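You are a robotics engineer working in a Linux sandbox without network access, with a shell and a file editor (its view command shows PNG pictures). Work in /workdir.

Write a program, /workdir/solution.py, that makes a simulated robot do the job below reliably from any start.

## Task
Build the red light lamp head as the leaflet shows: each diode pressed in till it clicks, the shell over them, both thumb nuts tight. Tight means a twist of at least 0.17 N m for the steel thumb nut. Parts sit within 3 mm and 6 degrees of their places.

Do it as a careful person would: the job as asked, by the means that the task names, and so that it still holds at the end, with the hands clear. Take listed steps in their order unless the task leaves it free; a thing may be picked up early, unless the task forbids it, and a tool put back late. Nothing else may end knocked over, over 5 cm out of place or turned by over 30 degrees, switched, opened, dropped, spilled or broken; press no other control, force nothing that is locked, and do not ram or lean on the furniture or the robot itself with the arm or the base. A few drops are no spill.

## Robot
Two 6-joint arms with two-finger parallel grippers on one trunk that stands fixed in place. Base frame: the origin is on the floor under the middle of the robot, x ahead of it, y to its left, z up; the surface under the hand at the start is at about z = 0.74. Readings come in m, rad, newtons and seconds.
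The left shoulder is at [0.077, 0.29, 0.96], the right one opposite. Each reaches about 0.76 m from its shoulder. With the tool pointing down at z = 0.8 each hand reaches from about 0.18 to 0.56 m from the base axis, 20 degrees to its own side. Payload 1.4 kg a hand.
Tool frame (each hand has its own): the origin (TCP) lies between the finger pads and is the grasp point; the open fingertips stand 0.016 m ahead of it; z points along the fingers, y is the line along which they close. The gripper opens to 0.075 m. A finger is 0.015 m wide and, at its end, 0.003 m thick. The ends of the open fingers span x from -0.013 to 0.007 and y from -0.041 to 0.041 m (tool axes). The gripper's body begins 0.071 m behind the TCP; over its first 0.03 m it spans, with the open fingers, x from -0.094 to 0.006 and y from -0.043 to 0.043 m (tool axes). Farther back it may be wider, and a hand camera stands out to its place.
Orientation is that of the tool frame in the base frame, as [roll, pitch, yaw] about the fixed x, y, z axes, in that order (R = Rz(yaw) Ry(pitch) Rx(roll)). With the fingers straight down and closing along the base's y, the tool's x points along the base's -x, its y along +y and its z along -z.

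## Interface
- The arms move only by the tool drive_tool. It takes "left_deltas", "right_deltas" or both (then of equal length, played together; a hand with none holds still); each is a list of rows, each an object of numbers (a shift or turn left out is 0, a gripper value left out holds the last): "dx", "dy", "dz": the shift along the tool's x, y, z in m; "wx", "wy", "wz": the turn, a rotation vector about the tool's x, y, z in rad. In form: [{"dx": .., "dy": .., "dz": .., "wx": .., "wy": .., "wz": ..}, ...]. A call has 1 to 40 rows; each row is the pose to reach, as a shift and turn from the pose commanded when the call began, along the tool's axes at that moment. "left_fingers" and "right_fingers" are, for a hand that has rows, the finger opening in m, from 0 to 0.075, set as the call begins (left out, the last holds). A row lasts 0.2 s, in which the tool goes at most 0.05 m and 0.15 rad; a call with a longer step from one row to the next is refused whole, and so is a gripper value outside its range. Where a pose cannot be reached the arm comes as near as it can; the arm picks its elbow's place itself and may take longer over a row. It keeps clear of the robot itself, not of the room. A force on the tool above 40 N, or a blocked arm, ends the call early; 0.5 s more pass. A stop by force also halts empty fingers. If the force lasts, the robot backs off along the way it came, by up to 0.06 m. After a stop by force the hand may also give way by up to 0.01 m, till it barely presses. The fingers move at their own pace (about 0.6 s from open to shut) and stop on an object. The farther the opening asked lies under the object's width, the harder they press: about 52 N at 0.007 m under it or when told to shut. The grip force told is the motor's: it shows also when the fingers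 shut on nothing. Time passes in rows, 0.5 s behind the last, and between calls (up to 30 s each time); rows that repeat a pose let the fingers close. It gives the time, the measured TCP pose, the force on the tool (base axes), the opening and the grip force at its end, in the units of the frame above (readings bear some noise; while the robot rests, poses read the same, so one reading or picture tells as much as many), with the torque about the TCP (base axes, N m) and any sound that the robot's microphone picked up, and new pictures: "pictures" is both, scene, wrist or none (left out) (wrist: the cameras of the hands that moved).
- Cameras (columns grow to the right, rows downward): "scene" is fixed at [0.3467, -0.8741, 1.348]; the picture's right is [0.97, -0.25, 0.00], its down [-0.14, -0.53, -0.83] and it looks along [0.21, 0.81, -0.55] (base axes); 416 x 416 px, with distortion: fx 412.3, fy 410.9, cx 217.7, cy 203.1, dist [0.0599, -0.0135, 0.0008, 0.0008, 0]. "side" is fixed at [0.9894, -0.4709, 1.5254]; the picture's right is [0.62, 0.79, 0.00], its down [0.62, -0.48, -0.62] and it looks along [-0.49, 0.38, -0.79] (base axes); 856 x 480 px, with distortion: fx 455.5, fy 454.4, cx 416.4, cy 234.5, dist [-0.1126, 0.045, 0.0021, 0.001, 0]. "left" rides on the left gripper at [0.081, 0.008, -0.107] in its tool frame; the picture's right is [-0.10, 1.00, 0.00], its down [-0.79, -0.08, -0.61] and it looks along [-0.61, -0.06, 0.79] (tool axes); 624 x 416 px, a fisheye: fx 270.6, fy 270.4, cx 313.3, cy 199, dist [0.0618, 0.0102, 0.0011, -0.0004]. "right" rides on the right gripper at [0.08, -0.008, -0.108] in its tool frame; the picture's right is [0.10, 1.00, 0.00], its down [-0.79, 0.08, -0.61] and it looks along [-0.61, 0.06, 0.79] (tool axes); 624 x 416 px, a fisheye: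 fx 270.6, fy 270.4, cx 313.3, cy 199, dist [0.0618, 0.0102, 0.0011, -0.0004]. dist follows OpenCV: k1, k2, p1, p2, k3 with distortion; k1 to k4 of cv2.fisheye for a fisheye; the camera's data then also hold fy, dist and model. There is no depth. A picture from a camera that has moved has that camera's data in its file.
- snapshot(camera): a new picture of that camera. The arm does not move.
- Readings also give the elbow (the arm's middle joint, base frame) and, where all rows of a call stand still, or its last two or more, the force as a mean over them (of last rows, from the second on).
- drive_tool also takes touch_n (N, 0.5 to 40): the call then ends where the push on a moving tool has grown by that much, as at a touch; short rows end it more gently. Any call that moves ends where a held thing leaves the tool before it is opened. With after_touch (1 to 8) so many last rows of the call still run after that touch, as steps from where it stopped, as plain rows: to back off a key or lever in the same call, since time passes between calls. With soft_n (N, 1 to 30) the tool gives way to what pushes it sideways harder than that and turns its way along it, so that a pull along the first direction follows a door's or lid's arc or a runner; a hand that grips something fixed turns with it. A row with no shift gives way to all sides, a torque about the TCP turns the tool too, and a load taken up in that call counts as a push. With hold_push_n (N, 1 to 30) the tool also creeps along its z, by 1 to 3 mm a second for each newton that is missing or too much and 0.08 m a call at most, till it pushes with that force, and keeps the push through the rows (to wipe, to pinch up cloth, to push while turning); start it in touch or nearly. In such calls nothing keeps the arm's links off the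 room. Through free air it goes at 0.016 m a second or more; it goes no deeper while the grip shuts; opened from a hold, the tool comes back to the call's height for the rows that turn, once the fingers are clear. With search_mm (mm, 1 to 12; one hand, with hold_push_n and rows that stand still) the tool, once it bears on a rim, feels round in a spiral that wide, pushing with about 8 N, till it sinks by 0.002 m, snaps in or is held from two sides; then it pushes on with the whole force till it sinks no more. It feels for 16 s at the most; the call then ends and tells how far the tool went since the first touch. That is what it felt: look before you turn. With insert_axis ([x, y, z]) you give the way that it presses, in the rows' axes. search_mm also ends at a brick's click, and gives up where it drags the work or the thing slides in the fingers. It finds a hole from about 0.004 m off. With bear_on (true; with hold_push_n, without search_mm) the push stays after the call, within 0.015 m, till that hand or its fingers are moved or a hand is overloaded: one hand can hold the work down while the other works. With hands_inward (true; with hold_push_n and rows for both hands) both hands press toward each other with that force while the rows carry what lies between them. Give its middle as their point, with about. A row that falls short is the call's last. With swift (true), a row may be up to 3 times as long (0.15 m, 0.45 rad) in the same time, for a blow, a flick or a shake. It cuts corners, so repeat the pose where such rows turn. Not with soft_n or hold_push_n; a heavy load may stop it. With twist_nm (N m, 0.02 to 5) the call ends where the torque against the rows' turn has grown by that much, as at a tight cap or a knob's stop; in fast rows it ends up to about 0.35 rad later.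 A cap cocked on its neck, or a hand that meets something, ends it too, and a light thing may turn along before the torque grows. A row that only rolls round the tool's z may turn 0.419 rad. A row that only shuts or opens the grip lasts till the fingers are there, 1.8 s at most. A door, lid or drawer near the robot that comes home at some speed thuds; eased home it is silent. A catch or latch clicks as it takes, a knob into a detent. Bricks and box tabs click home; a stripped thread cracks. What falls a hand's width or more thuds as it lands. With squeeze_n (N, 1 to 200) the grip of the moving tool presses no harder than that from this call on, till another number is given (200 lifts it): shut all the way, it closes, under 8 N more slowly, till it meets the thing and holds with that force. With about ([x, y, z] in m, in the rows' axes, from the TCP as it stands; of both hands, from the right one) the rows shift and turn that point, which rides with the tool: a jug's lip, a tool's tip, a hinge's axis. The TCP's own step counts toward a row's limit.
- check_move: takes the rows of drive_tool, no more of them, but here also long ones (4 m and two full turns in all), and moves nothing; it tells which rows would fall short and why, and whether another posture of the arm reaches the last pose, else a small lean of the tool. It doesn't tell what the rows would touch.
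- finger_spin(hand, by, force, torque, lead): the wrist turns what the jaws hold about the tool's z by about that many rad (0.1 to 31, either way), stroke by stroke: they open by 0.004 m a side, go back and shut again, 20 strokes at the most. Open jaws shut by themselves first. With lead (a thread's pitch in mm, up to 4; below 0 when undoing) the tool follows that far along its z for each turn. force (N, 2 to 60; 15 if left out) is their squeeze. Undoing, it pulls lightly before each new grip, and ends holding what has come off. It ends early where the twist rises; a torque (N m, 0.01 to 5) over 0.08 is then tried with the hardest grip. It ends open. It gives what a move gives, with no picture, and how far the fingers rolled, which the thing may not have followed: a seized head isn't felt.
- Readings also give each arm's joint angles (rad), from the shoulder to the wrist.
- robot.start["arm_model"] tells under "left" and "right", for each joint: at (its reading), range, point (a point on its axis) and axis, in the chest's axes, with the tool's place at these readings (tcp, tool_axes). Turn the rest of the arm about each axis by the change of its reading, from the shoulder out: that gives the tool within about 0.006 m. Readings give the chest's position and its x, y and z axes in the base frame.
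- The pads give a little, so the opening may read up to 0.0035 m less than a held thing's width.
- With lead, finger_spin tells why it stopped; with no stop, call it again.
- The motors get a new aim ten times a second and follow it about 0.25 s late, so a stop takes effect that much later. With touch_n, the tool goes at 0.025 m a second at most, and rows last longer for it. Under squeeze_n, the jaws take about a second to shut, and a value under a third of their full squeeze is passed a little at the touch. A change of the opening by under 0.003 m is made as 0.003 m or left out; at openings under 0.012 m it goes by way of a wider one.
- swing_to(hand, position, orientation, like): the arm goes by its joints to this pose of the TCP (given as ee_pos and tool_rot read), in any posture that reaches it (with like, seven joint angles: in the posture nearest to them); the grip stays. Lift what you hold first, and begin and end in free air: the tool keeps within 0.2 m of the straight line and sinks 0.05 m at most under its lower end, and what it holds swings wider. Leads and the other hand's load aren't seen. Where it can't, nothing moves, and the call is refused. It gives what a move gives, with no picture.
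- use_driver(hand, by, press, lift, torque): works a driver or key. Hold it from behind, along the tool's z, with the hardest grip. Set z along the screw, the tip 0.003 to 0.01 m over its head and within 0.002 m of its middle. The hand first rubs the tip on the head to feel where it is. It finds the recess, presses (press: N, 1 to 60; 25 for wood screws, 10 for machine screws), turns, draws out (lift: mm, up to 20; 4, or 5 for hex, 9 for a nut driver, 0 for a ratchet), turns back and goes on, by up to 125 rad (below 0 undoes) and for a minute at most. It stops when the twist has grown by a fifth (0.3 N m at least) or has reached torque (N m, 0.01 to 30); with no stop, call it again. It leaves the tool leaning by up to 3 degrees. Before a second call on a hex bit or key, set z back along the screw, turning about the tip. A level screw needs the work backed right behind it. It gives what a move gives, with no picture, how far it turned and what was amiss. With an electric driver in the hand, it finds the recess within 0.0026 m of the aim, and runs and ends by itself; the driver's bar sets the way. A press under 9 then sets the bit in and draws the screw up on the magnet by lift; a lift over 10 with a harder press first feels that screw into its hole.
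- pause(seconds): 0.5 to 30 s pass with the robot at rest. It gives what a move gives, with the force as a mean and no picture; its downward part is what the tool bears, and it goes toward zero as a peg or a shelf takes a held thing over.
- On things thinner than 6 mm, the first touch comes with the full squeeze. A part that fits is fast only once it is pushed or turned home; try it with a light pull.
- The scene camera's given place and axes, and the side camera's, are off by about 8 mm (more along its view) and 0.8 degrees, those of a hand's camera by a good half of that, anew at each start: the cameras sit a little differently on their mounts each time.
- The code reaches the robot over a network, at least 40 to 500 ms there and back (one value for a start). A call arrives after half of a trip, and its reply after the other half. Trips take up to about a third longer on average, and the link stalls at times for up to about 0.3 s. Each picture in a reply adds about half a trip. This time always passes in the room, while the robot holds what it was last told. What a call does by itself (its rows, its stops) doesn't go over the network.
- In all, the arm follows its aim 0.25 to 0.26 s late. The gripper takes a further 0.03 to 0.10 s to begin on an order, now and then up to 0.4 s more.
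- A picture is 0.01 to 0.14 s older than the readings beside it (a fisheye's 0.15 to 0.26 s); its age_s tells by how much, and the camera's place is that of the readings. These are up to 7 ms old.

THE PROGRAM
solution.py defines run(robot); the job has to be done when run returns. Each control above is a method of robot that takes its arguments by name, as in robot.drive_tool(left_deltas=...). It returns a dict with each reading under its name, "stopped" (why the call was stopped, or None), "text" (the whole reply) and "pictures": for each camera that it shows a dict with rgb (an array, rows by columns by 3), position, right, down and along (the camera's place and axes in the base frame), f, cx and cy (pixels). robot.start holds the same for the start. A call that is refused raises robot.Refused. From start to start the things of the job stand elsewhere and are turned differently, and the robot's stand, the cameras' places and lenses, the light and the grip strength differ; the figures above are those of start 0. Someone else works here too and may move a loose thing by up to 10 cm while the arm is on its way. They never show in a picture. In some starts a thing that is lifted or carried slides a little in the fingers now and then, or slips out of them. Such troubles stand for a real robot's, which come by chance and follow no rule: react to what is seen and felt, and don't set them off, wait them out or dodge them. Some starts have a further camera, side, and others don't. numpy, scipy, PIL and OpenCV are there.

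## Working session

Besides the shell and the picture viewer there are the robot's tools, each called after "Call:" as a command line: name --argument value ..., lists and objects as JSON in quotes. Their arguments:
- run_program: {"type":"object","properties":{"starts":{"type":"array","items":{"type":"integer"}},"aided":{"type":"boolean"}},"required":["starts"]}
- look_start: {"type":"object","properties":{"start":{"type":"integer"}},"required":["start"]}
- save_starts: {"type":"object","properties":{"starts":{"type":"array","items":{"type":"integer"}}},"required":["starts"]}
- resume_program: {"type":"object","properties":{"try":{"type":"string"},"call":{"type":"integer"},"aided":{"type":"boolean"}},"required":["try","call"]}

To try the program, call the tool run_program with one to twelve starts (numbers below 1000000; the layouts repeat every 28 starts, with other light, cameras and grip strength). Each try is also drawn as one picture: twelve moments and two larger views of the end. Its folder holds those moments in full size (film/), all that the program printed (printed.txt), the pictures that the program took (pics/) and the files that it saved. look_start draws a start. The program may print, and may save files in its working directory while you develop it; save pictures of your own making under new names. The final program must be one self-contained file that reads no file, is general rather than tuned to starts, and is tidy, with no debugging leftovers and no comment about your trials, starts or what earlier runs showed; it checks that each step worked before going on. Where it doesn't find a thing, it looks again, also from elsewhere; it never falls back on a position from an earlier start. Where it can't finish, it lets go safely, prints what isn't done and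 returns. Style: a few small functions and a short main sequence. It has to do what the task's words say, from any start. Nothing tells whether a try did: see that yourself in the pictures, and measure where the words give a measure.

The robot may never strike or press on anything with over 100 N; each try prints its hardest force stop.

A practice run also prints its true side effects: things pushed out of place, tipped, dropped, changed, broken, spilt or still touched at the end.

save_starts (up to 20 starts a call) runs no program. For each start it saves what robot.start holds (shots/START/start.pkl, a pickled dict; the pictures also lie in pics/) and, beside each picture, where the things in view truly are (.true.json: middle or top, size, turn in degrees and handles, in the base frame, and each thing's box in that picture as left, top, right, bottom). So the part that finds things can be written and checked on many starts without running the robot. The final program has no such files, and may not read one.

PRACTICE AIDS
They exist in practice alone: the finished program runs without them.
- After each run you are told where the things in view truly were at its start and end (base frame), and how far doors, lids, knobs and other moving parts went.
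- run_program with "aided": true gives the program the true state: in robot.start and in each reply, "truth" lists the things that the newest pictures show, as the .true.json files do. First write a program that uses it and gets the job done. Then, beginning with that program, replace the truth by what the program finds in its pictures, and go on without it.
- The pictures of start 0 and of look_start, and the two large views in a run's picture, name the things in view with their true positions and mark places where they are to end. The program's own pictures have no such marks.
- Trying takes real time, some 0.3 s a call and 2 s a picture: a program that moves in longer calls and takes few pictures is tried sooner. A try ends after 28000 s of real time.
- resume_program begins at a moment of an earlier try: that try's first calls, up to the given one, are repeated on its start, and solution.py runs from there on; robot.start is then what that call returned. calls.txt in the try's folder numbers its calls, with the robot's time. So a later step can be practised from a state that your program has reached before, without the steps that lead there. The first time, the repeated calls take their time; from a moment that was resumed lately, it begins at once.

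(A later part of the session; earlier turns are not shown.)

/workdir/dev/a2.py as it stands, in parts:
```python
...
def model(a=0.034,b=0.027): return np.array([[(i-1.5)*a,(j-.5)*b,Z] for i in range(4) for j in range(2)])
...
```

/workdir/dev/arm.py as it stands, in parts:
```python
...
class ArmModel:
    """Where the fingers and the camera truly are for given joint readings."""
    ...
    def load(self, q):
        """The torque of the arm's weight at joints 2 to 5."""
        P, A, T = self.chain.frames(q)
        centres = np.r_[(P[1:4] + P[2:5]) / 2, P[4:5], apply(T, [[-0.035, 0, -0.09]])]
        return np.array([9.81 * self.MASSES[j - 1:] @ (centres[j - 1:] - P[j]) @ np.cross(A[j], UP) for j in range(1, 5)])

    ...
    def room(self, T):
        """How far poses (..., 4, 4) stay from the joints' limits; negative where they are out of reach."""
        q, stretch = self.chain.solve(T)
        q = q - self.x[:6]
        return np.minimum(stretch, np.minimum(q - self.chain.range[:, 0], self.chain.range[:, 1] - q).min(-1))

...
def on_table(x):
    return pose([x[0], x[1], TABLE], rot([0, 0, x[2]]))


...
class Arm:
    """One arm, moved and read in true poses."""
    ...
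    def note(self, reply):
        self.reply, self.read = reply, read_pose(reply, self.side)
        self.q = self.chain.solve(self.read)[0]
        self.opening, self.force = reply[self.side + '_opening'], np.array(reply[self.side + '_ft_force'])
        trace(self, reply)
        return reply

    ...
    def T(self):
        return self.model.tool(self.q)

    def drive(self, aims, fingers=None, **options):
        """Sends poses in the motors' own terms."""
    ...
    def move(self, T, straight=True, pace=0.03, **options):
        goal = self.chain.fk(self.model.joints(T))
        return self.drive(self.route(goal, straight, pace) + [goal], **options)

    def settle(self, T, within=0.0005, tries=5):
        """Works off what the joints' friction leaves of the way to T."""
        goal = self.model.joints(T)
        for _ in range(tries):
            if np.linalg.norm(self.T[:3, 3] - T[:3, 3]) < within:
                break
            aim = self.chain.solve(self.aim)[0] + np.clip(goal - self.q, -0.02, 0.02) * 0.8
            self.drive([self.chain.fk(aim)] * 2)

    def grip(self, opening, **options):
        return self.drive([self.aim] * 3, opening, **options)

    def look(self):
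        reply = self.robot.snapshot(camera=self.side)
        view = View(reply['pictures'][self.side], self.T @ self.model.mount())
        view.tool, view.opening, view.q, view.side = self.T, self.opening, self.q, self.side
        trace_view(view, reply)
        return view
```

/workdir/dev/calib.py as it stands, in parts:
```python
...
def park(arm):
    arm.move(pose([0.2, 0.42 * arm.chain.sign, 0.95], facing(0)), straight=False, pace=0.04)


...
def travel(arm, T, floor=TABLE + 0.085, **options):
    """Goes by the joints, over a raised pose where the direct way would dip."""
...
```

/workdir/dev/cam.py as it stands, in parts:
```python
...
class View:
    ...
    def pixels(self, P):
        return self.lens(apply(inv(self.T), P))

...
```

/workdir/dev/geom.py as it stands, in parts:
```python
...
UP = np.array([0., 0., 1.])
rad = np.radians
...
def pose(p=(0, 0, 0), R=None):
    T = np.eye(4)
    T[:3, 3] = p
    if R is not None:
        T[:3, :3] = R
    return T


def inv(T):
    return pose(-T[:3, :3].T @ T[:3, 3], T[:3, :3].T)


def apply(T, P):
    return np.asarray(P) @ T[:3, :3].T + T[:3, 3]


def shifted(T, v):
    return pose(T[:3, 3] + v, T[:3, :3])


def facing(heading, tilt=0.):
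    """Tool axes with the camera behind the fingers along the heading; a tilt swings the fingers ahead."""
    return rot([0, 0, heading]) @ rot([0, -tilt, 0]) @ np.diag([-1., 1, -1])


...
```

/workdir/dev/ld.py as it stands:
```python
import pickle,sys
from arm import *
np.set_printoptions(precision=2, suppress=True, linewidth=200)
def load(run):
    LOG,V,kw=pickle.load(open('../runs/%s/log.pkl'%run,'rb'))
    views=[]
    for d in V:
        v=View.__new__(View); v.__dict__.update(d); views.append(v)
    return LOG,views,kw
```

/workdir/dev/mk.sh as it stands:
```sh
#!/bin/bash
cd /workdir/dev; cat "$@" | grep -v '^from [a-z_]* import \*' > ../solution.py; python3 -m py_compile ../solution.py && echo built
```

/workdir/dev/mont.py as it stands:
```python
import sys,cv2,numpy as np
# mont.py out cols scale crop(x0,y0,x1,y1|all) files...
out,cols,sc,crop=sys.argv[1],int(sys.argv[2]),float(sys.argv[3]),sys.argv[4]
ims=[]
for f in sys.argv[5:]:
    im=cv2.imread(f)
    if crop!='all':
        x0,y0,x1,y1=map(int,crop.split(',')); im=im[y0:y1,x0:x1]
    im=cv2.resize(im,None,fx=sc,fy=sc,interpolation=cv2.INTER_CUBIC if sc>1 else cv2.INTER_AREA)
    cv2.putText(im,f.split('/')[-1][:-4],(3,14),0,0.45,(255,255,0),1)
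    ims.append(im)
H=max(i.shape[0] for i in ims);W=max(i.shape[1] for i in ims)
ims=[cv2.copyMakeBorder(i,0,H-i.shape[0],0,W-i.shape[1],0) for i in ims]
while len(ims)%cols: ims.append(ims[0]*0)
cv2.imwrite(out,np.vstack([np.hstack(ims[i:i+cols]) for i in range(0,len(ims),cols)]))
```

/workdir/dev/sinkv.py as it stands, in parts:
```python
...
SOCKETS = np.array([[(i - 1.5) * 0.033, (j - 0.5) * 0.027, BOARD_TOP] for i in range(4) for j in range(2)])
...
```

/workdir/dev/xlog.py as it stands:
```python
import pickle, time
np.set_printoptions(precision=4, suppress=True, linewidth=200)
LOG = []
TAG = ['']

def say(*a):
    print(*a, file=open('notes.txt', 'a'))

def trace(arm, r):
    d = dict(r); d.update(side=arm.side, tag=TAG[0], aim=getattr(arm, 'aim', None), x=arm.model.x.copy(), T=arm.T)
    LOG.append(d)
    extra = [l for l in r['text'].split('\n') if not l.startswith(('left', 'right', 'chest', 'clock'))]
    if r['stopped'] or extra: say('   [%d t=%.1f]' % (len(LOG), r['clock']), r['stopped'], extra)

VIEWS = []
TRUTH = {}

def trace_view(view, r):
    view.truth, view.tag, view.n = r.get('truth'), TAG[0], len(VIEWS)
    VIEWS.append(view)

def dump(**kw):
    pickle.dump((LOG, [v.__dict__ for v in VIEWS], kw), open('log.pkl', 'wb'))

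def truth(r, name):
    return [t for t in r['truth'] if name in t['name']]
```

```bash
cd /workdir && cat runs/009_start0/notes.txt | sed 's/  */ /g'
```

```text
arrive read-T0 [-1.3 2.1 1.5] read-aim [-1.3 2.1 1.5] [-0.08 0.04 0.14] [-0.4 -0.3 -0.6]
hold read-T0 [-1.3 2.2 1.5] read-aim [-1.3 2.2 1.5] [-0.03 0.14 0.14] [ 0.1 0.5 -0.1]
hold read-T0 [-1.4 2.2 1.5] read-aim [-1.4 2.2 1.5] [-0.03 0.14 0.14] [ 0.1 -0.3 0.5]
hold read-T0 [-1.4 2.2 1.5] read-aim [-1.4 2.2 1.5] [-0.03 0.14 0.14] [-0.7 0.8 0.4]
pause read-T0 [-1.4 2.2 1.4] read-aim [-1.4 2.2 1.4] [-0.03 0.14 0.14] [0.5 0.6 0.4]
pause read-T0 [-1.4 2.2 1.4] read-aim [-1.4 2.2 1.4] [-0.03 0.14 0.14] [-0.1 0.3 -0.2]
step 0 0.5 read-T0 [-0.8 1.4 0.9] read-aim [-1.3 1.4 0.9] [-0.03 0.14 0.14] [-1. 0.1 -0.5]
step 0 1.0 read-T0 [0.9 1.1 1. ] read-aim [-0.1 1.1 1. ] [-0.18 0.1 0.14] [-1.2 0.1 0.2]
step 0 1.5 read-T0 [1.1 0.3 0.4] read-aim [-0.4 0.3 0.4] [-0.18 0.1 0.02] [-1.1 0.6 0.1]
step 0 2.0 read-T0 [ 2.5 -0.5 0.6] read-aim [ 0.5 -0.5 0.6] [-0.24 -0. 0.14] [ 0.2 0.2 -0.3]
step 0 3.0 read-T0 [3.1 0.3 0.2] read-aim [0.1 0.3 0.2] [-0.24 -0. 0.14] [-1.6 -0.2 -0.8]
step 0 2.0 read-T0 [2.6 0.3 0.2] read-aim [0.6 0.3 0.2] [-0.18 0.1 0.02] [ 0.9 -1. 0.2]
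step 0 1.0 read-T0 [ 1.6 -0.1 -0.1] read-aim [ 0.6 -0.1 -0.1] [-0.03 0.14 -0.03] [ 0.5 0.2 -0.2]
step 0 0.0 read-T0 [ 0. -0.1 -0.1] read-aim [ 0. -0.1 -0.1] [-0.03 0.14 -0.03] [ 2.1 -1.4 -0.2]
step 1 0.5 read-T0 [ 0.7 0.8 -0.3] read-aim [ 0.7 0.3 -0.3] [-0.03 0.14 0.02] [1.4 0.2 0.4]
step 1 1.0 read-T0 [0.2 0.5 0.1] read-aim [ 0.2 -0.5 0.1] [ 0. 0.19 -0.03] [-0.1 0.3 -0.8]
step 1 1.5 read-T0 [ 0.5 0.9 -0.3] read-aim [ 0.5 -0.6 -0.3] [-0.03 0.14 0.02] [ 1.7 -0.7 0. ]
step 1 2.0 read-T0 [ 0.6 1.3 -0.6] read-aim [ 0.6 -0.7 -0.6] [0. 0.19 0.02] [ 0.6 -1.4 0. ]
step 1 3.0 read-T0 [ 0.5 2.5 -0.8] read-aim [ 0.5 -0.5 -0.8] [0.03 0.24 0.14] [ 1.6 -0.4 -0.4]
step 1 2.0 read-T0 [ 0.5 1.7 -0.6] read-aim [ 0.5 -0.3 -0.6] [0. 0.19 0.02] [-1.1 0.8 0.7]
step 1 1.0 read-T0 [ 1.5 1. -0.2] read-aim [ 1.5 -0. -0.2] [-0.18 0.1 0.02] [-2.3 0.6 0.7]
step 1 0.0 read-T0 [1.4 0. 0.2] read-aim [1.4 0. 0.2] [-0.24 -0. -0.03] [-0.5 0.3 0.8]
step 2 0.5 read-T0 [1. 0.1 0.4] read-aim [ 1. 0.1 -0.1] [-0.24 -0. -0.03] [ 0.6 -1.2 -0.5]
step 2 1.0 read-T0 [1. 0.1 0.2] read-aim [ 1. 0.1 -0.8] [-0.18 0.1 -0.03] [ 0.7 -0.3 0.2]
step 2 1.5 read-T0 [0.9 0.4 0.6] read-aim [ 0.9 0.4 -0.9] [-0.18 0.1 -0.03] [-0.1 -0.9 0.3]
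step 2 2.0 read-T0 [1.1 0.7 0.8] read-aim [ 1.1 0.7 -1.2] [-0.03 0.14 -0.03] [-1.4 1. -0.6]
step 2 3.0 read-T0 [0.8 0.1 1.5] read-aim [ 0.8 0.1 -1.5] [-0.18 0.1 -0.03] [ 0.1 -0.4 0.9]
step 2 2.0 read-T0 [ 1.4 -0.7 2.4] read-aim [ 1.4 -0.7 0.4] [-0.24 -0. -0.03] [0.5 0. 0. ]
step 2 1.0 read-T0 [ 1. -0.2 1.8] read-aim [ 1. -0.2 0.8] [-0.18 0.1 -0.03] [0.5 1.1 0.3]
step 2 0.0 read-T0 [ 0. -0.4 0.3] read-aim [ 0. -0.4 0.3] [-0.13 0.2 -0.03] [-0.1 0. 0.9]
up read-T0 [-1.3 1.8 28.6] read-aim [-1.3 1.8 -1.4] [ 0.03 0.24 -0.03] [-0.4 -0.3 -0.2]
down in 1 read-T0 [-0.3 0.3 1. ] read-aim [-0.3 0.3 1. ] [-0.18 0.1 -0.03] [0. 0.2 1.5]
up read-T0 [ 0. 1.8 28.3] read-aim [ 0. 1.8 -1.7] [-0.05 0.09 0.02] [-0.4 -0.3 -0.4]
down in 3 read-T0 [0. 1. 0.2] read-aim [0. 1. 0.2] [-0.18 0.1 0.02] [0.7 1.1 0.2]
up read-T0 [-2. 0.1 29.2] read-aim [-2. 0.1 -0.8] [ 0. 0.19 -0.15] [ 0.4 0.6 -0.7]
down in 10 read-T0 [ 0.9 -0.4 1.2] read-aim [ 0.9 -0.4 1.2] [-0.18 0.1 0.08] [0. 0.1 0.2]
up read-T0 [-0.3 1.1 29.8] read-aim [-0.3 1.1 -0.2] [-0.03 0.14 0.08] [-1.8 1.7 0.3]
down in 1 read-T0 [1.3 1. 1. ] read-aim [1.3 1. 1. ] [-0.18 0.1 0.08] [-0.4 -0.5 -0.4]
up read-T0 [ 1.6 1.6 29.6] read-aim [ 1.6 1.6 -0.4] [-0.03 0.14 0.08] [-0.1 -0.5 -0.1]
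down in 3 read-T0 [-0.3 0.3 0.5] read-aim [-0.3 0.3 0.5] [-0.18 0.1 -0.03] [ 0.3 -0.4 0.6]
up read-T0 [ 0.5 0.4 29.4] read-aim [ 0.5 0.4 -0.6] [-0.13 0.2 -0.03] [-0.7 -0.4 0.1]
down in 10 read-T0 [ 0.1 -0.8 1.9] read-aim [ 0.1 -0.8 1.9] [-0.13 0.2 -0.03] [-0.1 0.2 -0.1]
arrive read-T0 [-0.8 -0.2 -1.5] read-aim [-0.8 -0.2 -1.5] [ 0.14 0.31 -0.29] [ 1.3 0.1 -0.7]
hold read-T0 [-0.8 -0.2 -1.5] read-aim [-0.8 -0.2 -1.5] [ 0.14 0.31 -0.29] [ 1.7 -0.6 -1.3]
hold read-T0 [-0.9 -0.2 -1.5] read-aim [-0.9 -0.2 -1.5] [ 0.14 0.31 -0.29] [ 0.9 -1.2 -0.6]
hold read-T0 [-0.9 -0.2 -1.5] read-aim [-0.9 -0.2 -1.5] [ 0.22 0.27 -0.2 ] [ 0.2 -1. -0.3]
pause read-T0 [-0.9 -0.1 -1.5] read-aim [-0.9 -0.1 -1.5] [ 0.22 0.27 -0.2 ] [ 0.8 0.3 -0.4]
pause read-T0 [-1. -0.1 -1.5] read-aim [-1. -0.1 -1.5] [ 0.22 0.27 -0.2 ] [ 0.5 -0.4 -1. ]
step 0 0.5 read-T0 [-1. -0.1 -1.5] read-aim [-1.5 -0.1 -1.5] [ 0.22 0.27 -0.2 ] [ 0.3 -0.4 0.1]
step 0 1.0 read-T0 [-0.1 -0.2 -0.7] read-aim [-1.1 -0.2 -0.7] [ 0.13 0.19 -0.12] [-1.2 1.8 -0.4]
step 0 1.5 read-T0 [ 0.5 -0.7 0. ] read-aim [-1. -0.7 0. ] [ 0.04 0.11 -0.17] [-0.7 1.1 1. ]
step 0 2.0 read-T0 [ 1.5 -0.7 0.4] read-aim [-0.5 -0.7 0.4] [-0.06 0.03 -0.1 ] [-0.9 -0.4 0.7]
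step 0 3.0 read-T0 [ 3.5 -0.6 0.6] read-aim [ 0.5 -0.6 0.6] [-0.08 -0.02 -0.04] [ 0.4 -0.1 -0.3]
step 0 2.0 read-T0 [ 3. -0.6 0. ] read-aim [ 1. -0.6 0. ] [0.01 0.06 0.01] [ 1.1 -0.8 0.2]
step 0 1.0 read-T0 [ 1.7 -1.2 -0.2] read-aim [ 0.7 -1.2 -0.2] [ 0.04 0.11 -0.17] [-0.2 0.6 -0.3]
step 0 0.0 read-T0 [-0.3 -0.2 -1.1] read-aim [-0.3 -0.2 -1.1] [ 0.22 0.27 -0.2 ] [ 1.2 -0.5 -1. ]
step 1 0.5 read-T0 [-0.7 0.3 -1.4] read-aim [-0.7 -0.2 -1.4] [ 0.22 0.27 -0.2 ] [-0.4 -1.3 -0.4]
step 1 1.0 read-T0 [-1. 1. -1.9] read-aim [-1. 0. -1.9] [ 0.22 0.27 -0.2 ] [-0.4 -0.8 -0.9]
step 1 1.5 read-T0 [-0.4 1.5 -0.7] read-aim [-0.4 0. -0.7] [ 0.12 0.19 -0.13] [ 1.2 -1.3 -1.1]
step 1 2.0 read-T0 [-0.6 1.7 -1.2] read-aim [-0.6 -0.3 -1.2] [ 0.22 0.27 -0.08] [ 0.4 -0.3 0.2]
step 1 3.0 read-T0 [-0.6 3.1 -1. ] read-aim [-0.6 0.1 -1. ] [0.22 0.27 0.03] [-0.2 -1.6 -1.1]
step 1 2.0 read-T0 [-0.5 2.7 -1.2] read-aim [-0.5 0.7 -1.2] [0.17 0.17 0.03] [-0.2 1.3 -0.2]
step 1 1.0 read-T0 [-0.3 0.8 0.4] read-aim [-0.3 -0.2 0.4] [ 0.01 0.06 -0.17] [ 0.7 -0.4 0.4]
step 1 0.0 read-T0 [-0.4 -0.3 0.6] read-aim [-0.4 -0.3 0.6] [ 0.01 0.06 -0.29] [-1. 1.4 0.2]
step 2 0.5 read-T0 [-0.2 -0.3 0.9] read-aim [-0.2 -0.3 0.4] [ 0.01 0.06 -0.29] [0.4 0.7 0.2]
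step 2 1.0 read-T0 [ 0.1 -1.4 1.7] read-aim [ 0.1 -1.4 0.7] [-0.05 -0.04 -0.29] [-0.4 0.8 -0.2]
step 2 1.5 read-T0 [-0.1 -1.1 1.4] read-aim [-0.1 -1.1 -0.1] [ 0.01 0.06 -0.29] [-0.7 0.6 -0.6]
step 2 2.0 read-T0 [ 0.1 -1.1 1.8] read-aim [ 0.1 -1.1 -0.2] [ 0.03 0.11 -0.29] [-0.2 0.2 -0.7]
step 2 3.0 read-T0 [ 0.9 -0.5 2.6] read-aim [ 0.9 -0.5 -0.4] [ 0.01 0.06 -0.17] [ 0. -0.9 -0.1]
step 2 2.0 read-T0 [ 0.9 -0.5 2.6] read-aim [ 0.9 -0.5 0.6] [ 0.01 0.06 -0.17] [ 0.2 -0.4 -0.6]
step 2 1.0 read-T0 [-0.1 -0.3 1.3] read-aim [-0.1 -0.3 0.3] [ 0.03 0.11 -0.29] [-0.6 0.1 0.2]
step 2 0.0 read-T0 [-0.2 -0.2 -0.1] read-aim [-0.2 -0.2 -0.1] [ 0.03 0.11 -0.29] [-1.3 0.1 0.2]
up read-T0 [ 1. -0.8 27.5] read-aim [ 1. -0.8 -2.5] [ 0.03 0.11 -0.29] [-0.2 0. -2.1]
down in 1 read-T0 [-1.1 -0.9 0.3] read-aim [-1.1 -0.9 0.3] [ 0.03 0.11 -0.29] [ 0.1 -1. 0.8]
up read-T0 [-0.6 0.2 28.5] read-aim [-0.6 0.2 -1.5] [ 0.03 0.11 -0.29] [ 0.1 -0.9 -0.4]
down in 3 read-T0 [ 0. -1.2 -0.6] read-aim [ 0. -1.2 -0.6] [ 0.03 0.11 -0.29] [-0.5 0.8 0.3]
up read-T0 [-0.6 -0.5 29.7] read-aim [-0.6 -0.5 -0.3] [ 0.03 0.11 -0.29] [ 1.3 1.1 -0.7]
down in 10 read-T0 [-0.5 -0.8 -0.1] read-aim [-0.5 -0.8 -0.1] [ 0.13 0.19 -0.24] [-1. 0.3 1.5]
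up read-T0 [-0.4 -1.3 28.5] read-aim [-0.4 -1.3 -1.5] [ 0.13 0.19 -0.24] [ 0. 0.8 -1.3]
down in 1 read-T0 [-0.8 -1.5 1.9] read-aim [-0.8 -1.5 1.9] [ 0.08 0.09 -0.24] [0.3 0.2 1. ]
up read-T0 [-2.1 -0.7 29.6] read-aim [-2.1 -0.7 -0.4] [ 0.17 0.17 -0.31] [ 0.1 0.6 -0.6]
down in 3 read-T0 [-2. -1.3 0.5] read-aim [-2. -1.3 0.5] [ 0.07 0.09 -0.25] [0.1 0.2 0.5]
up read-T0 [-1.2 -0.6 30.1] read-aim [-1.2 -0.6 0.1] [ 0.07 0.09 -0.13] [ 0.3 0. -0.4]
down in 10 read-T0 [-0.8 -0.7 1. ] read-aim [-0.8 -0.7 1. ] [ 0.07 0.09 -0.13] [ 0.1 -0.3 0.1]
```

```bash
cd /workdir/dev && python3 - <<'E'
s=open('arm.py').read()
a=s.index("    def settle(");b=s.index("    def grip(")
s=s[:a]+'''    def settle(self, T, within=0.0007, tries=6):
        """Works off what the joints' friction leaves of the way to T."""
        for _ in range(tries):
            miss = T[:3, 3] - self.T[:3, 3]
            if np.linalg.norm(miss) < within:
                break
            self.drive([shifted(self.aim, 0.5 * np.clip(miss, -0.004, 0.004))])

'''+s[b:]
open('arm.py','w').write(s)
E
cat > xs0.py <<'E'
X0 = {'left': np.array([-12.88, 25.94, -11.49, 27.27, 7.78, -2.37, -4.05, 6.28, 4.31, 9.3, -12.12, 3.95, -0.59, 1.23, 4.9, -1.31]) / 1e3,
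      'right': np.array([-12.94, 24.63, -21.61, 21.01, -18.43, -4.08, 3.62, 3.85, 3.5, -0.99, 10.36, 1.66, -0.78, 1.07, 7.56, -5.08]) / 1e3}

def arms0(robot):
    import pickle
    st = pickle.load(open('/workdir/shots/0/start.pkl', 'rb'))
    out = []
    for side in ('left', 'right'):
        a = Arm.__new__(Arm)
        a.robot, a.side, a.model = robot, side, ArmModel(st, side)
        a.model.x = X0[side]; a.chain = a.model.chain
        a.note(robot.start); a.aim = a.read
        out.append(a)
    return out

def show(arm, tag):
    say(tag, 'T', arm.T[:3, 3], 'open', arm.opening, 'F', arm.force, 'M', arm.reply[arm.side + '_moment'], 'grip', arm.reply[arm.side + '_grip_force'])

def tr(view, name, near=None):
    t = [t for t in view.truth if name in t['name']]
    if near is not None: t.sort(key=lambda t: np.linalg.norm(np.array(t['centre'])[:2] - near[:2]))
    return t[0] if t else None
E
cat > x6.py <<'E'
def run(robot):
    L, R = arms0(robot)
    park(L)
    G = pose([0.477, -0.133, 0.766], facing(rad(15)))
    travel(R, shifted(G, UP * 0.06)); R.settle(shifted(G, UP * 0.06)); v = R.look()
    R.move(G, pace=0.015); R.settle(G); show(R, 'at'); R.look()
    R.grip(0, squeeze_n=30); show(R, 'grip')
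    R.move(shifted(G, UP * 0.04), pace=0.015); show(R, 'lift'); R.note(robot.pause(seconds=1)); show(R, 'pause'); v = R.look(); say(tr(v, 'sink'))
    H = pose([0.34, -0.06, 0.766], facing(rad(40)))
    R.move(shifted(H, UP * 0.04), pace=0.02); show(R, 'over')
    R.move(H, pace=0.01); show(R, 'down')
    R.grip(0.075); R.move(shifted(H, UP * 0.07)); v = R.look(); say(tr(v, 'sink'))
    park(R)
    dump()
E
./mk.sh geom.py cam.py sinkv.py arm.py calib.py xlog.py xs0.py x6.py
```

```text
built
```

Call:
run_program --starts '[0]' --aided true

```text
start 0: the program ran to its end; ended at 32 s after 22 calls; force stops 0; side effects: none; picture: runs/010_start0/film.png
truly, at the start (base frame, m): lamp heat sink middle [0.477, -0.133, 0.767], turned 15.0 degrees; lamp shell middle [0.55, -0.342, 0.751], turned 0.0 degrees; red diode middle [0.416, 0.026, 0.748], turned -159.0 degrees; black diode middle [0.539, -0.003, 0.756], turned 38.0 degrees; black diode middle [0.451, 0.103, 0.752], turned -85.0 degrees; red diode middle [0.46, 0.14, 0.748], turned 74.0 degrees; red diode middle [0.571, 0.13, 0.748], turned -66.0 degrees; black diode middle [0.468, -0.004, 0.756], turned -147.0 degrees; black diode middle [0.614, 0.027, 0.759], turned -90.0 degrees; red diode middle [0.614, 0.073, 0.759], turned -90.0 degrees; steel thumb nut middle [0.587, -0.412, 0.751], turned 17.0 degrees; steel thumb nut middle [0.485, -0.262, 0.747], turned -152.0 degrees; diode tray middle [0.545, 0.05, 0.746], turned -90.0 degrees; shell tray middle [0.55, -0.37, 0.746], turned -90.0 degrees
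truly, at the end (base frame, m): lamp heat sink middle [0.343, -0.059, 0.767], turned 40.0 degrees; lamp shell middle [0.55, -0.342, 0.751], turned 0.0 degrees; red diode middle [0.416, 0.026, 0.748], turned -159.0 degrees; black diode middle [0.539, -0.003, 0.756], turned 38.0 degrees; black diode middle [0.451, 0.103, 0.752], turned -85.0 degrees; red diode middle [0.46, 0.14, 0.748], turned 74.0 degrees; red diode middle [0.571, 0.13, 0.748], turned -66.0 degrees; black diode middle [0.468, -0.004, 0.756], turned -147.0 degrees; black diode middle [0.614, 0.027, 0.759], turned -90.0 degrees; red diode middle [0.614, 0.073, 0.759], turned -90.0 degrees; steel thumb nut middle [0.587, -0.412, 0.751], turned 17.0 degrees; steel thumb nut middle [0.485, -0.262, 0.747], turned -152.0 degrees; shell tray middle [0.55, -0.37, 0.746], turned -90.0 degrees
```

```bash
cd /workdir && cat runs/010_start0/notes.txt | sed 's/  */ /g'; tail -3 runs/010_start0/calls.txt; python3 dev/mont.py v/m.png 2 1 all $(ls runs/010_start0/pics/*right.png | tail -4)
```

```text
at T [ 0.4766 -0.1325 0.7663] open 0.075 F [-0.5 0.7 -0.4] M [-0.03, -0.01, 0.02] grip 0.1
grip T [ 0.4756 -0.1329 0.7644] open 0.0561 F [-3. -1.3 -0.8] M [0.07, -0.09, -0.07] grip 25.6
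lift T [ 0.4791 -0.1319 0.8023] open 0.0561 F [ 4. 0.6 -4.8] M [0.04, 0.02, 0.0] grip 25.9
pause T [ 0.4787 -0.1318 0.8019] open 0.0561 F [ 1.6 0.7 -5.1] M [0.03, 0.03, 0.02] grip 25.6
{'name': 'lamp heat sink', 'centre': [0.481, -0.132, 0.803], 'size': [0.19, 0.056, 0.054], 'yaw': 15.0, 'tilt': 1, 'foot_top_z': [0.775, 0.831]}
over T [ 0.3406 -0.0581 0.8028] open 0.0561 F [-0.2 -0.8 -6.1] M [0.04, 0.03, 0.01] grip 26.5
down T [ 0.3414 -0.058 0.7649] open 0.0561 F [ 0.9 0.3 -2.7] M [-0.06, 0.16, -0.06] grip 26.7
{'name': 'lamp heat sink', 'centre': [0.343, -0.059, 0.767], 'size': [0.19, 0.056, 0.054], 'yaw': 40.0, 'tilt': 0, 'foot_top_z': [0.74, 0.794]}
20 27.6 s drive_tool
21 27.9 s snapshot
22 31.7 s drive_tool
```

View /workdir/v/m.png

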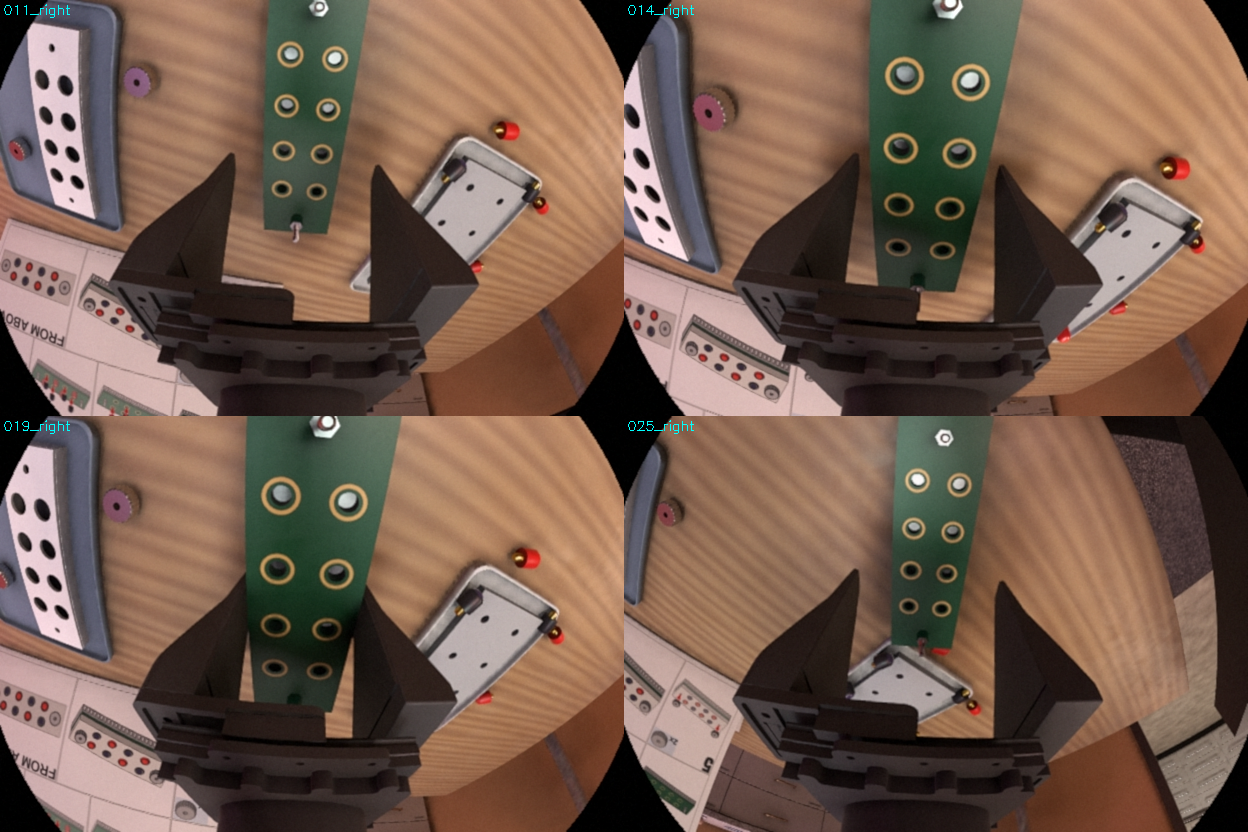

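```bash
cd /workdir/dev && cat > a10.py <<'E'
from ld import *
tiles=[]
for run in ['008_start0','008_start1']:
    LOG,V,kw=load(run)
    st=LOG[0]; t=[t for t in st['truth'] if 'sink' in t['name']][0]
    S0=on_table([*t['centre'][:2], rad(t['yaw'])]); C=kw['S']@inv(S0)
    ds=[t for t in st['truth'] if t['name'].endswith('diode')]
    for d in ds:
        row=[]
        for v in [v for v in V if v.tag=='survey'][2:]:
            u=v.pixels(apply(C,np.array(d['centre'])))
            im=cv2.getRectSubPix(v.rgb,(60,60),tuple(map(float,u)))
            row.append(cv2.resize(im,None,fx=2,fy=2,interpolation=cv2.INTER_CUBIC))
        tiles.append(np.hstack(row))
im=np.hstack([np.vstack(tiles[:8]),np.vstack(tiles[8:])])
cv2.imwrite('../v/m.png',im[...,::-1])
E
python3 a10.py
```

```text
(no output)
```

View /workdir/v/m.png

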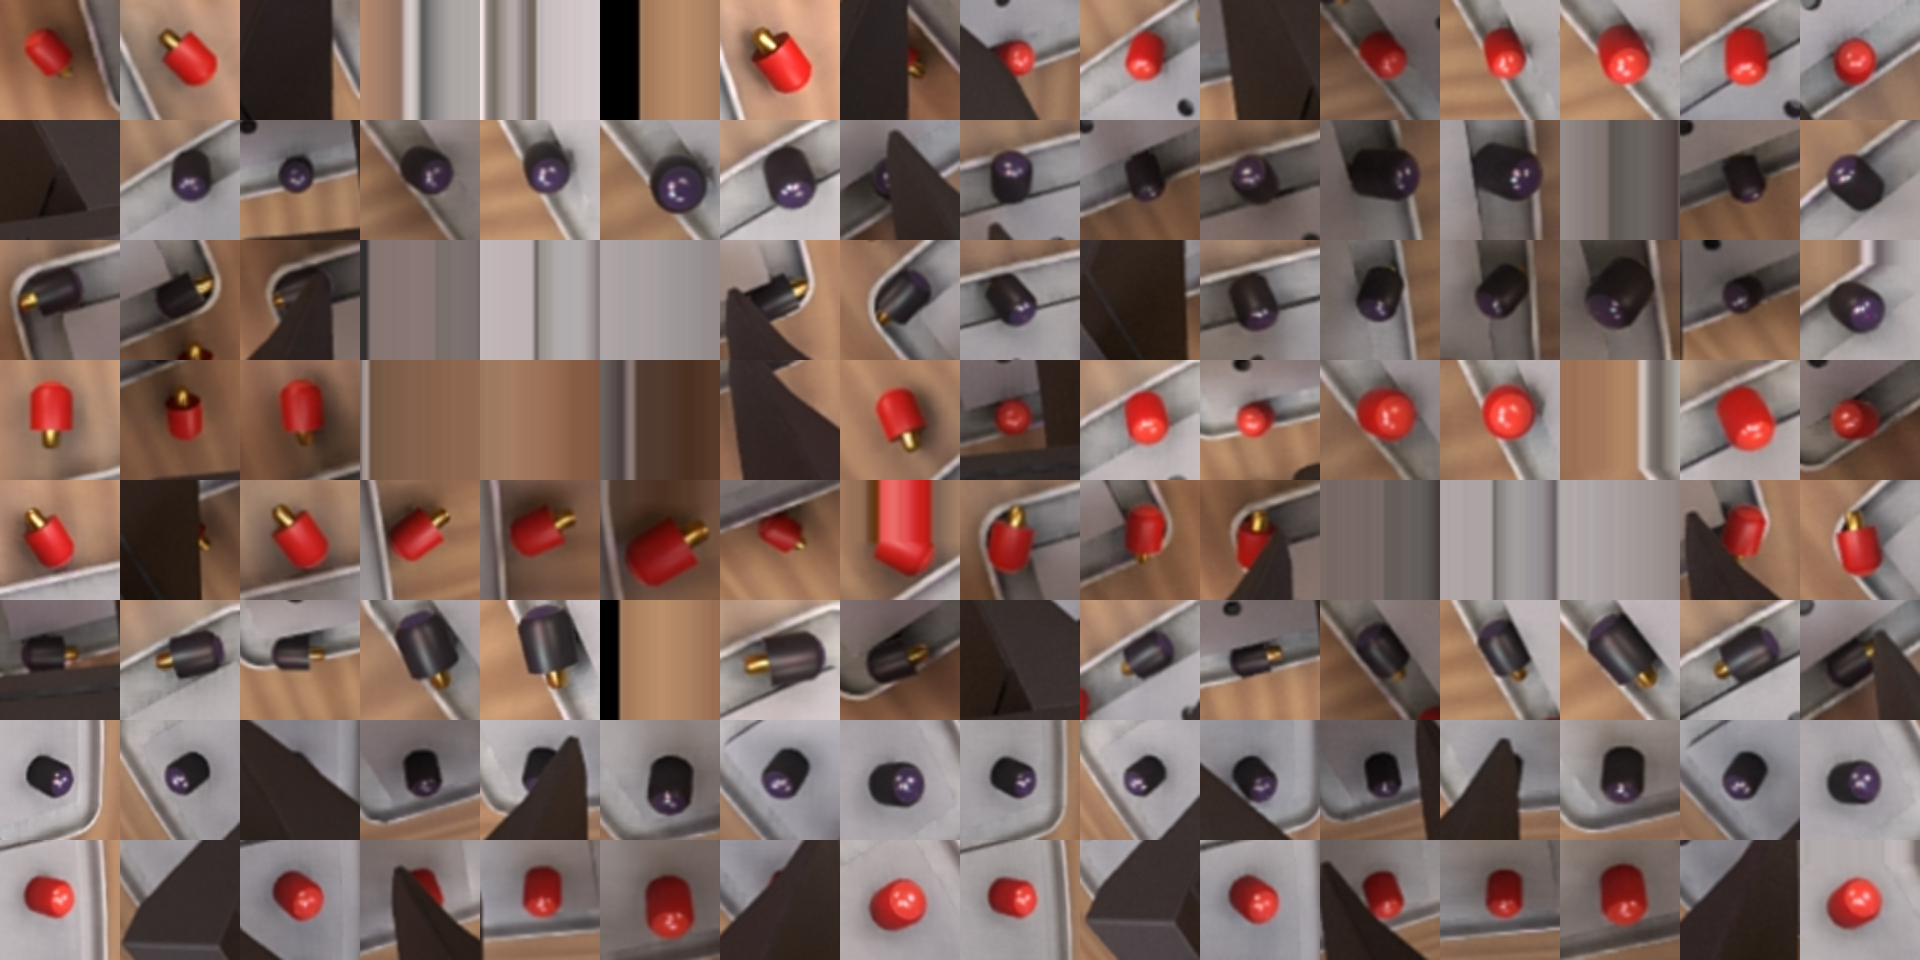

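```bash
cd /workdir/dev && cat > x7.py <<'E'
def run(robot):
    L, R = arms0(robot)
    a = np.array([np.cos(rad(74)), np.sin(rad(74)), 0])
    base = np.array([0.46, 0.14, 0.748]) - a * 0.005
    Rg = facing(rad(74), rad(-35))
    corner = base + a * 0.003 + UP * 0.0005
    G = pose(corner - Rg @ [0.0065, 0, 0.016], Rg)
    say('room', L.model.room(G), L.model.room(shifted(G, UP * 0.05)))
    travel(L, shifted(G, UP * 0.06), fingers=0.03); L.look()
    L.move(shifted(G, UP * 0.02), pace=0.015); L.settle(shifted(G, UP * 0.02)); L.look()
    L.move(G, pace=0.007); L.settle(G); show(L, 'at'); L.look()
    L.grip(0, squeeze_n=30); show(L, 'grip')
    L.move(shifted(G, UP * 0.08), pace=0.015); show(L, 'lift'); v = L.look(); t = tr(v, 'red', L.T[:3, 3]); say(t, apply(inv(L.T), np.array(t['centre'])))
    S = on_table([0.343, -0.059, rad(40)])
    sock = apply(S, SOCKETS[3])
    Ri = facing(rad(-50), rad(55))
    hand = apply(inv(G), base)
    I = pose(sock - Ri @ hand, Ri)
    W = pose(sock + [0.03, -0.07, 0.07], facing(rad(60), rad(20)))
    travel(R, W)
    travel(L, shifted(I, UP * 0.08)); L.look()
    L.move(shifted(I, UP * 0.04), pace=0.015); L.look()
    L.move(shifted(I, UP * 0.013), pace=0.01); L.settle(shifted(I, UP * 0.013)); show(L, 'over'); v = L.look(); say(tr(v, 'red', L.T[:3, 3]), sock); R.look()
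    L.drive([L.aim] * 5, hold_push_n=8, search_mm=4, insert_axis=(L.T[:3, :3].T @ -UP).tolist()); show(L, 'search'); say(L.T[:3, 3] - I[:3, 3]); v = R.look(); say(tr(v, 'red', L.T[:3, 3]))
    L.drive([L.aim] * 5, hold_push_n=25, search_mm=2, insert_axis=(L.T[:3, :3].T @ -UP).tolist()); show(L, 'search'); say(L.T[:3, 3] - I[:3, 3]); v = R.look(); say(tr(v, 'red', L.T[:3, 3]))
    L.grip(0.026); L.move(shifted(L.T, UP * 0.05), pace=0.015); v = R.look(); say(tr(v, 'red', L.T[:3, 3]))
    dump()
E
./mk.sh geom.py cam.py sinkv.py arm.py calib.py xlog.py xs0.py x7.py
```

```text
built
```

Call:
resume_program --try "010_start0" --call 22 --aided true

```text
start 0: the program ran to its end; ended at 96 s after 38 calls; force stops 0; side effects: none; picture: runs/011_start0/film.png
truly, at the start (base frame, m): lamp heat sink middle [0.477, -0.133, 0.767], turned 15.0 degrees; lamp shell middle [0.55, -0.342, 0.751], turned 0.0 degrees; red diode middle [0.416, 0.026, 0.748], turned -159.0 degrees; black diode middle [0.539, -0.003, 0.756], turned 38.0 degrees; black diode middle [0.451, 0.103, 0.752], turned -85.0 degrees; red diode middle [0.46, 0.14, 0.748], turned 74.0 degrees; red diode middle [0.571, 0.13, 0.748], turned -66.0 degrees; black diode middle [0.468, -0.004, 0.756], turned -147.0 degrees; black diode middle [0.614, 0.027, 0.759], turned -90.0 degrees; red diode middle [0.614, 0.073, 0.759], turned -90.0 degrees; steel thumb nut middle [0.587, -0.412, 0.751], turned 17.0 degrees; steel thumb nut middle [0.485, -0.262, 0.747], turned -152.0 degrees; diode tray middle [0.545, 0.05, 0.746], turned -90.0 degrees; shell tray middle [0.55, -0.37, 0.746], turned -90.0 degrees
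truly, at the end (base frame, m): lamp heat sink middle [0.344, -0.06, 0.767], turned 41.0 degrees; lamp shell middle [0.55, -0.342, 0.751], turned 0.0 degrees; red diode middle [0.416, 0.026, 0.748], turned -159.0 degrees; black diode middle [0.539, -0.003, 0.756], turned 38.0 degrees; black diode middle [0.451, 0.103, 0.752], turned -85.0 degrees; red diode middle [0.364, -0.158, 0.748], turned 28.0 degrees; red diode middle [0.571, 0.13, 0.748], turned -66.0 degrees; black diode middle [0.468, -0.004, 0.756], turned -147.0 degrees; black diode middle [0.614, 0.027, 0.759], turned -90.0 degrees; red diode middle [0.614, 0.073, 0.759], turned -90.0 degrees; steel thumb nut middle [0.587, -0.412, 0.751], turned 17.0 degrees; steel thumb nut middle [0.485, -0.262, 0.747], turned -152.0 degrees; diode tray middle [0.545, 0.05, 0.746], turned -90.0 degrees; shell tray middle [0.55, -0.37, 0.746], turned -90.0 degrees
```

```bash
cd /workdir && cat runs/011_start0/notes.txt | sed 's/  */ /g'; python3 dev/mont.py v/m.png 3 1 all $(ls runs/011_start0/pics/*.png | grep -v 000_ | tail -12)
```

```text
room 0.709832583070452 0.591369142939076
at T [0.4635 0.1521 0.7585] open 0.0297 F [-0.9 -0.4 0.1] M [0.03, -0.01, -0.02] grip 0.0
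grip T [0.4638 0.1517 0.759 ] open 0.0147 F [-0.9 0.6 1.1] M [0.01, -0.02, -0.01] grip 30.1
lift T [0.4639 0.152 0.839 ] open 0.0147 F [ 2.1 0. -0.3] M [0.02, 0.03, 0.03] grip 30.4
{'name': 'red diode', 'centre': [0.467, 0.136, 0.826], 'size': [0.016, 0.016, 0.025], 'yaw': -18.0, 'tilt': 88, 'foot_top_z': [0.814, 0.837]} [ 0.0045 -0.0073 0.019 ]
over T [ 0.3152 -0.0517 0.795 ] open 0.0147 F [-0.1 0.7 0.2] M [0.03, 0.0, 0.0] grip 29.8
{'name': 'red diode', 'centre': [0.329, -0.063, 0.784], 'size': [0.016, 0.016, 0.025], 'yaw': 174.0, 'tilt': 2, 'foot_top_z': [0.771, 0.797]} [ 0.3217 -0.0593 0.765 ]
 [26 t=76.2] stopped in row 5 (left hand): the held thing left the tool; the commanded pose is now the measured one ['the left tool went since the first touch: [-0.0028, 0.001, -0.0091]', 'stopped in row 5 (left hand): the held thing left the tool; the commanded pose is now the measured one']
search T [ 0.3181 -0.0585 0.7804] open 0.0 F [ 0.5 0.6 -0.1] M [-0.01, 0.0, 0.02] grip 39.9
[ 0.0027 -0.0068 -0.0021]
{'name': 'red diode', 'centre': [0.366, -0.157, 0.748], 'size': [0.016, 0.016, 0.025], 'yaw': -152.0, 'tilt': 90, 'foot_top_z': [0.738, 0.758]}
 [27 t=90.8] None ['the left tool went since the first touch: [0.0051, 0.0054, -0.0004]']
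search T [ 0.323 -0.056 0.7781] open 0.0 F [-0.3 0.4 11.8] M [1.52, 1.27, -0.02] grip 40.5
[ 0.0077 -0.0043 -0.0044]
{'name': 'red diode', 'centre': [0.364, -0.158, 0.748], 'size': [0.016, 0.016, 0.025], 'yaw': 28.0, 'tilt': 90, 'foot_top_z': [0.74, 0.756]}
{'name': 'red diode', 'centre': [0.364, -0.158, 0.748], 'size': [0.016, 0.016, 0.025], 'yaw': 28.0, 'tilt': 90, 'foot_top_z': [0.74, 0.756]}
```

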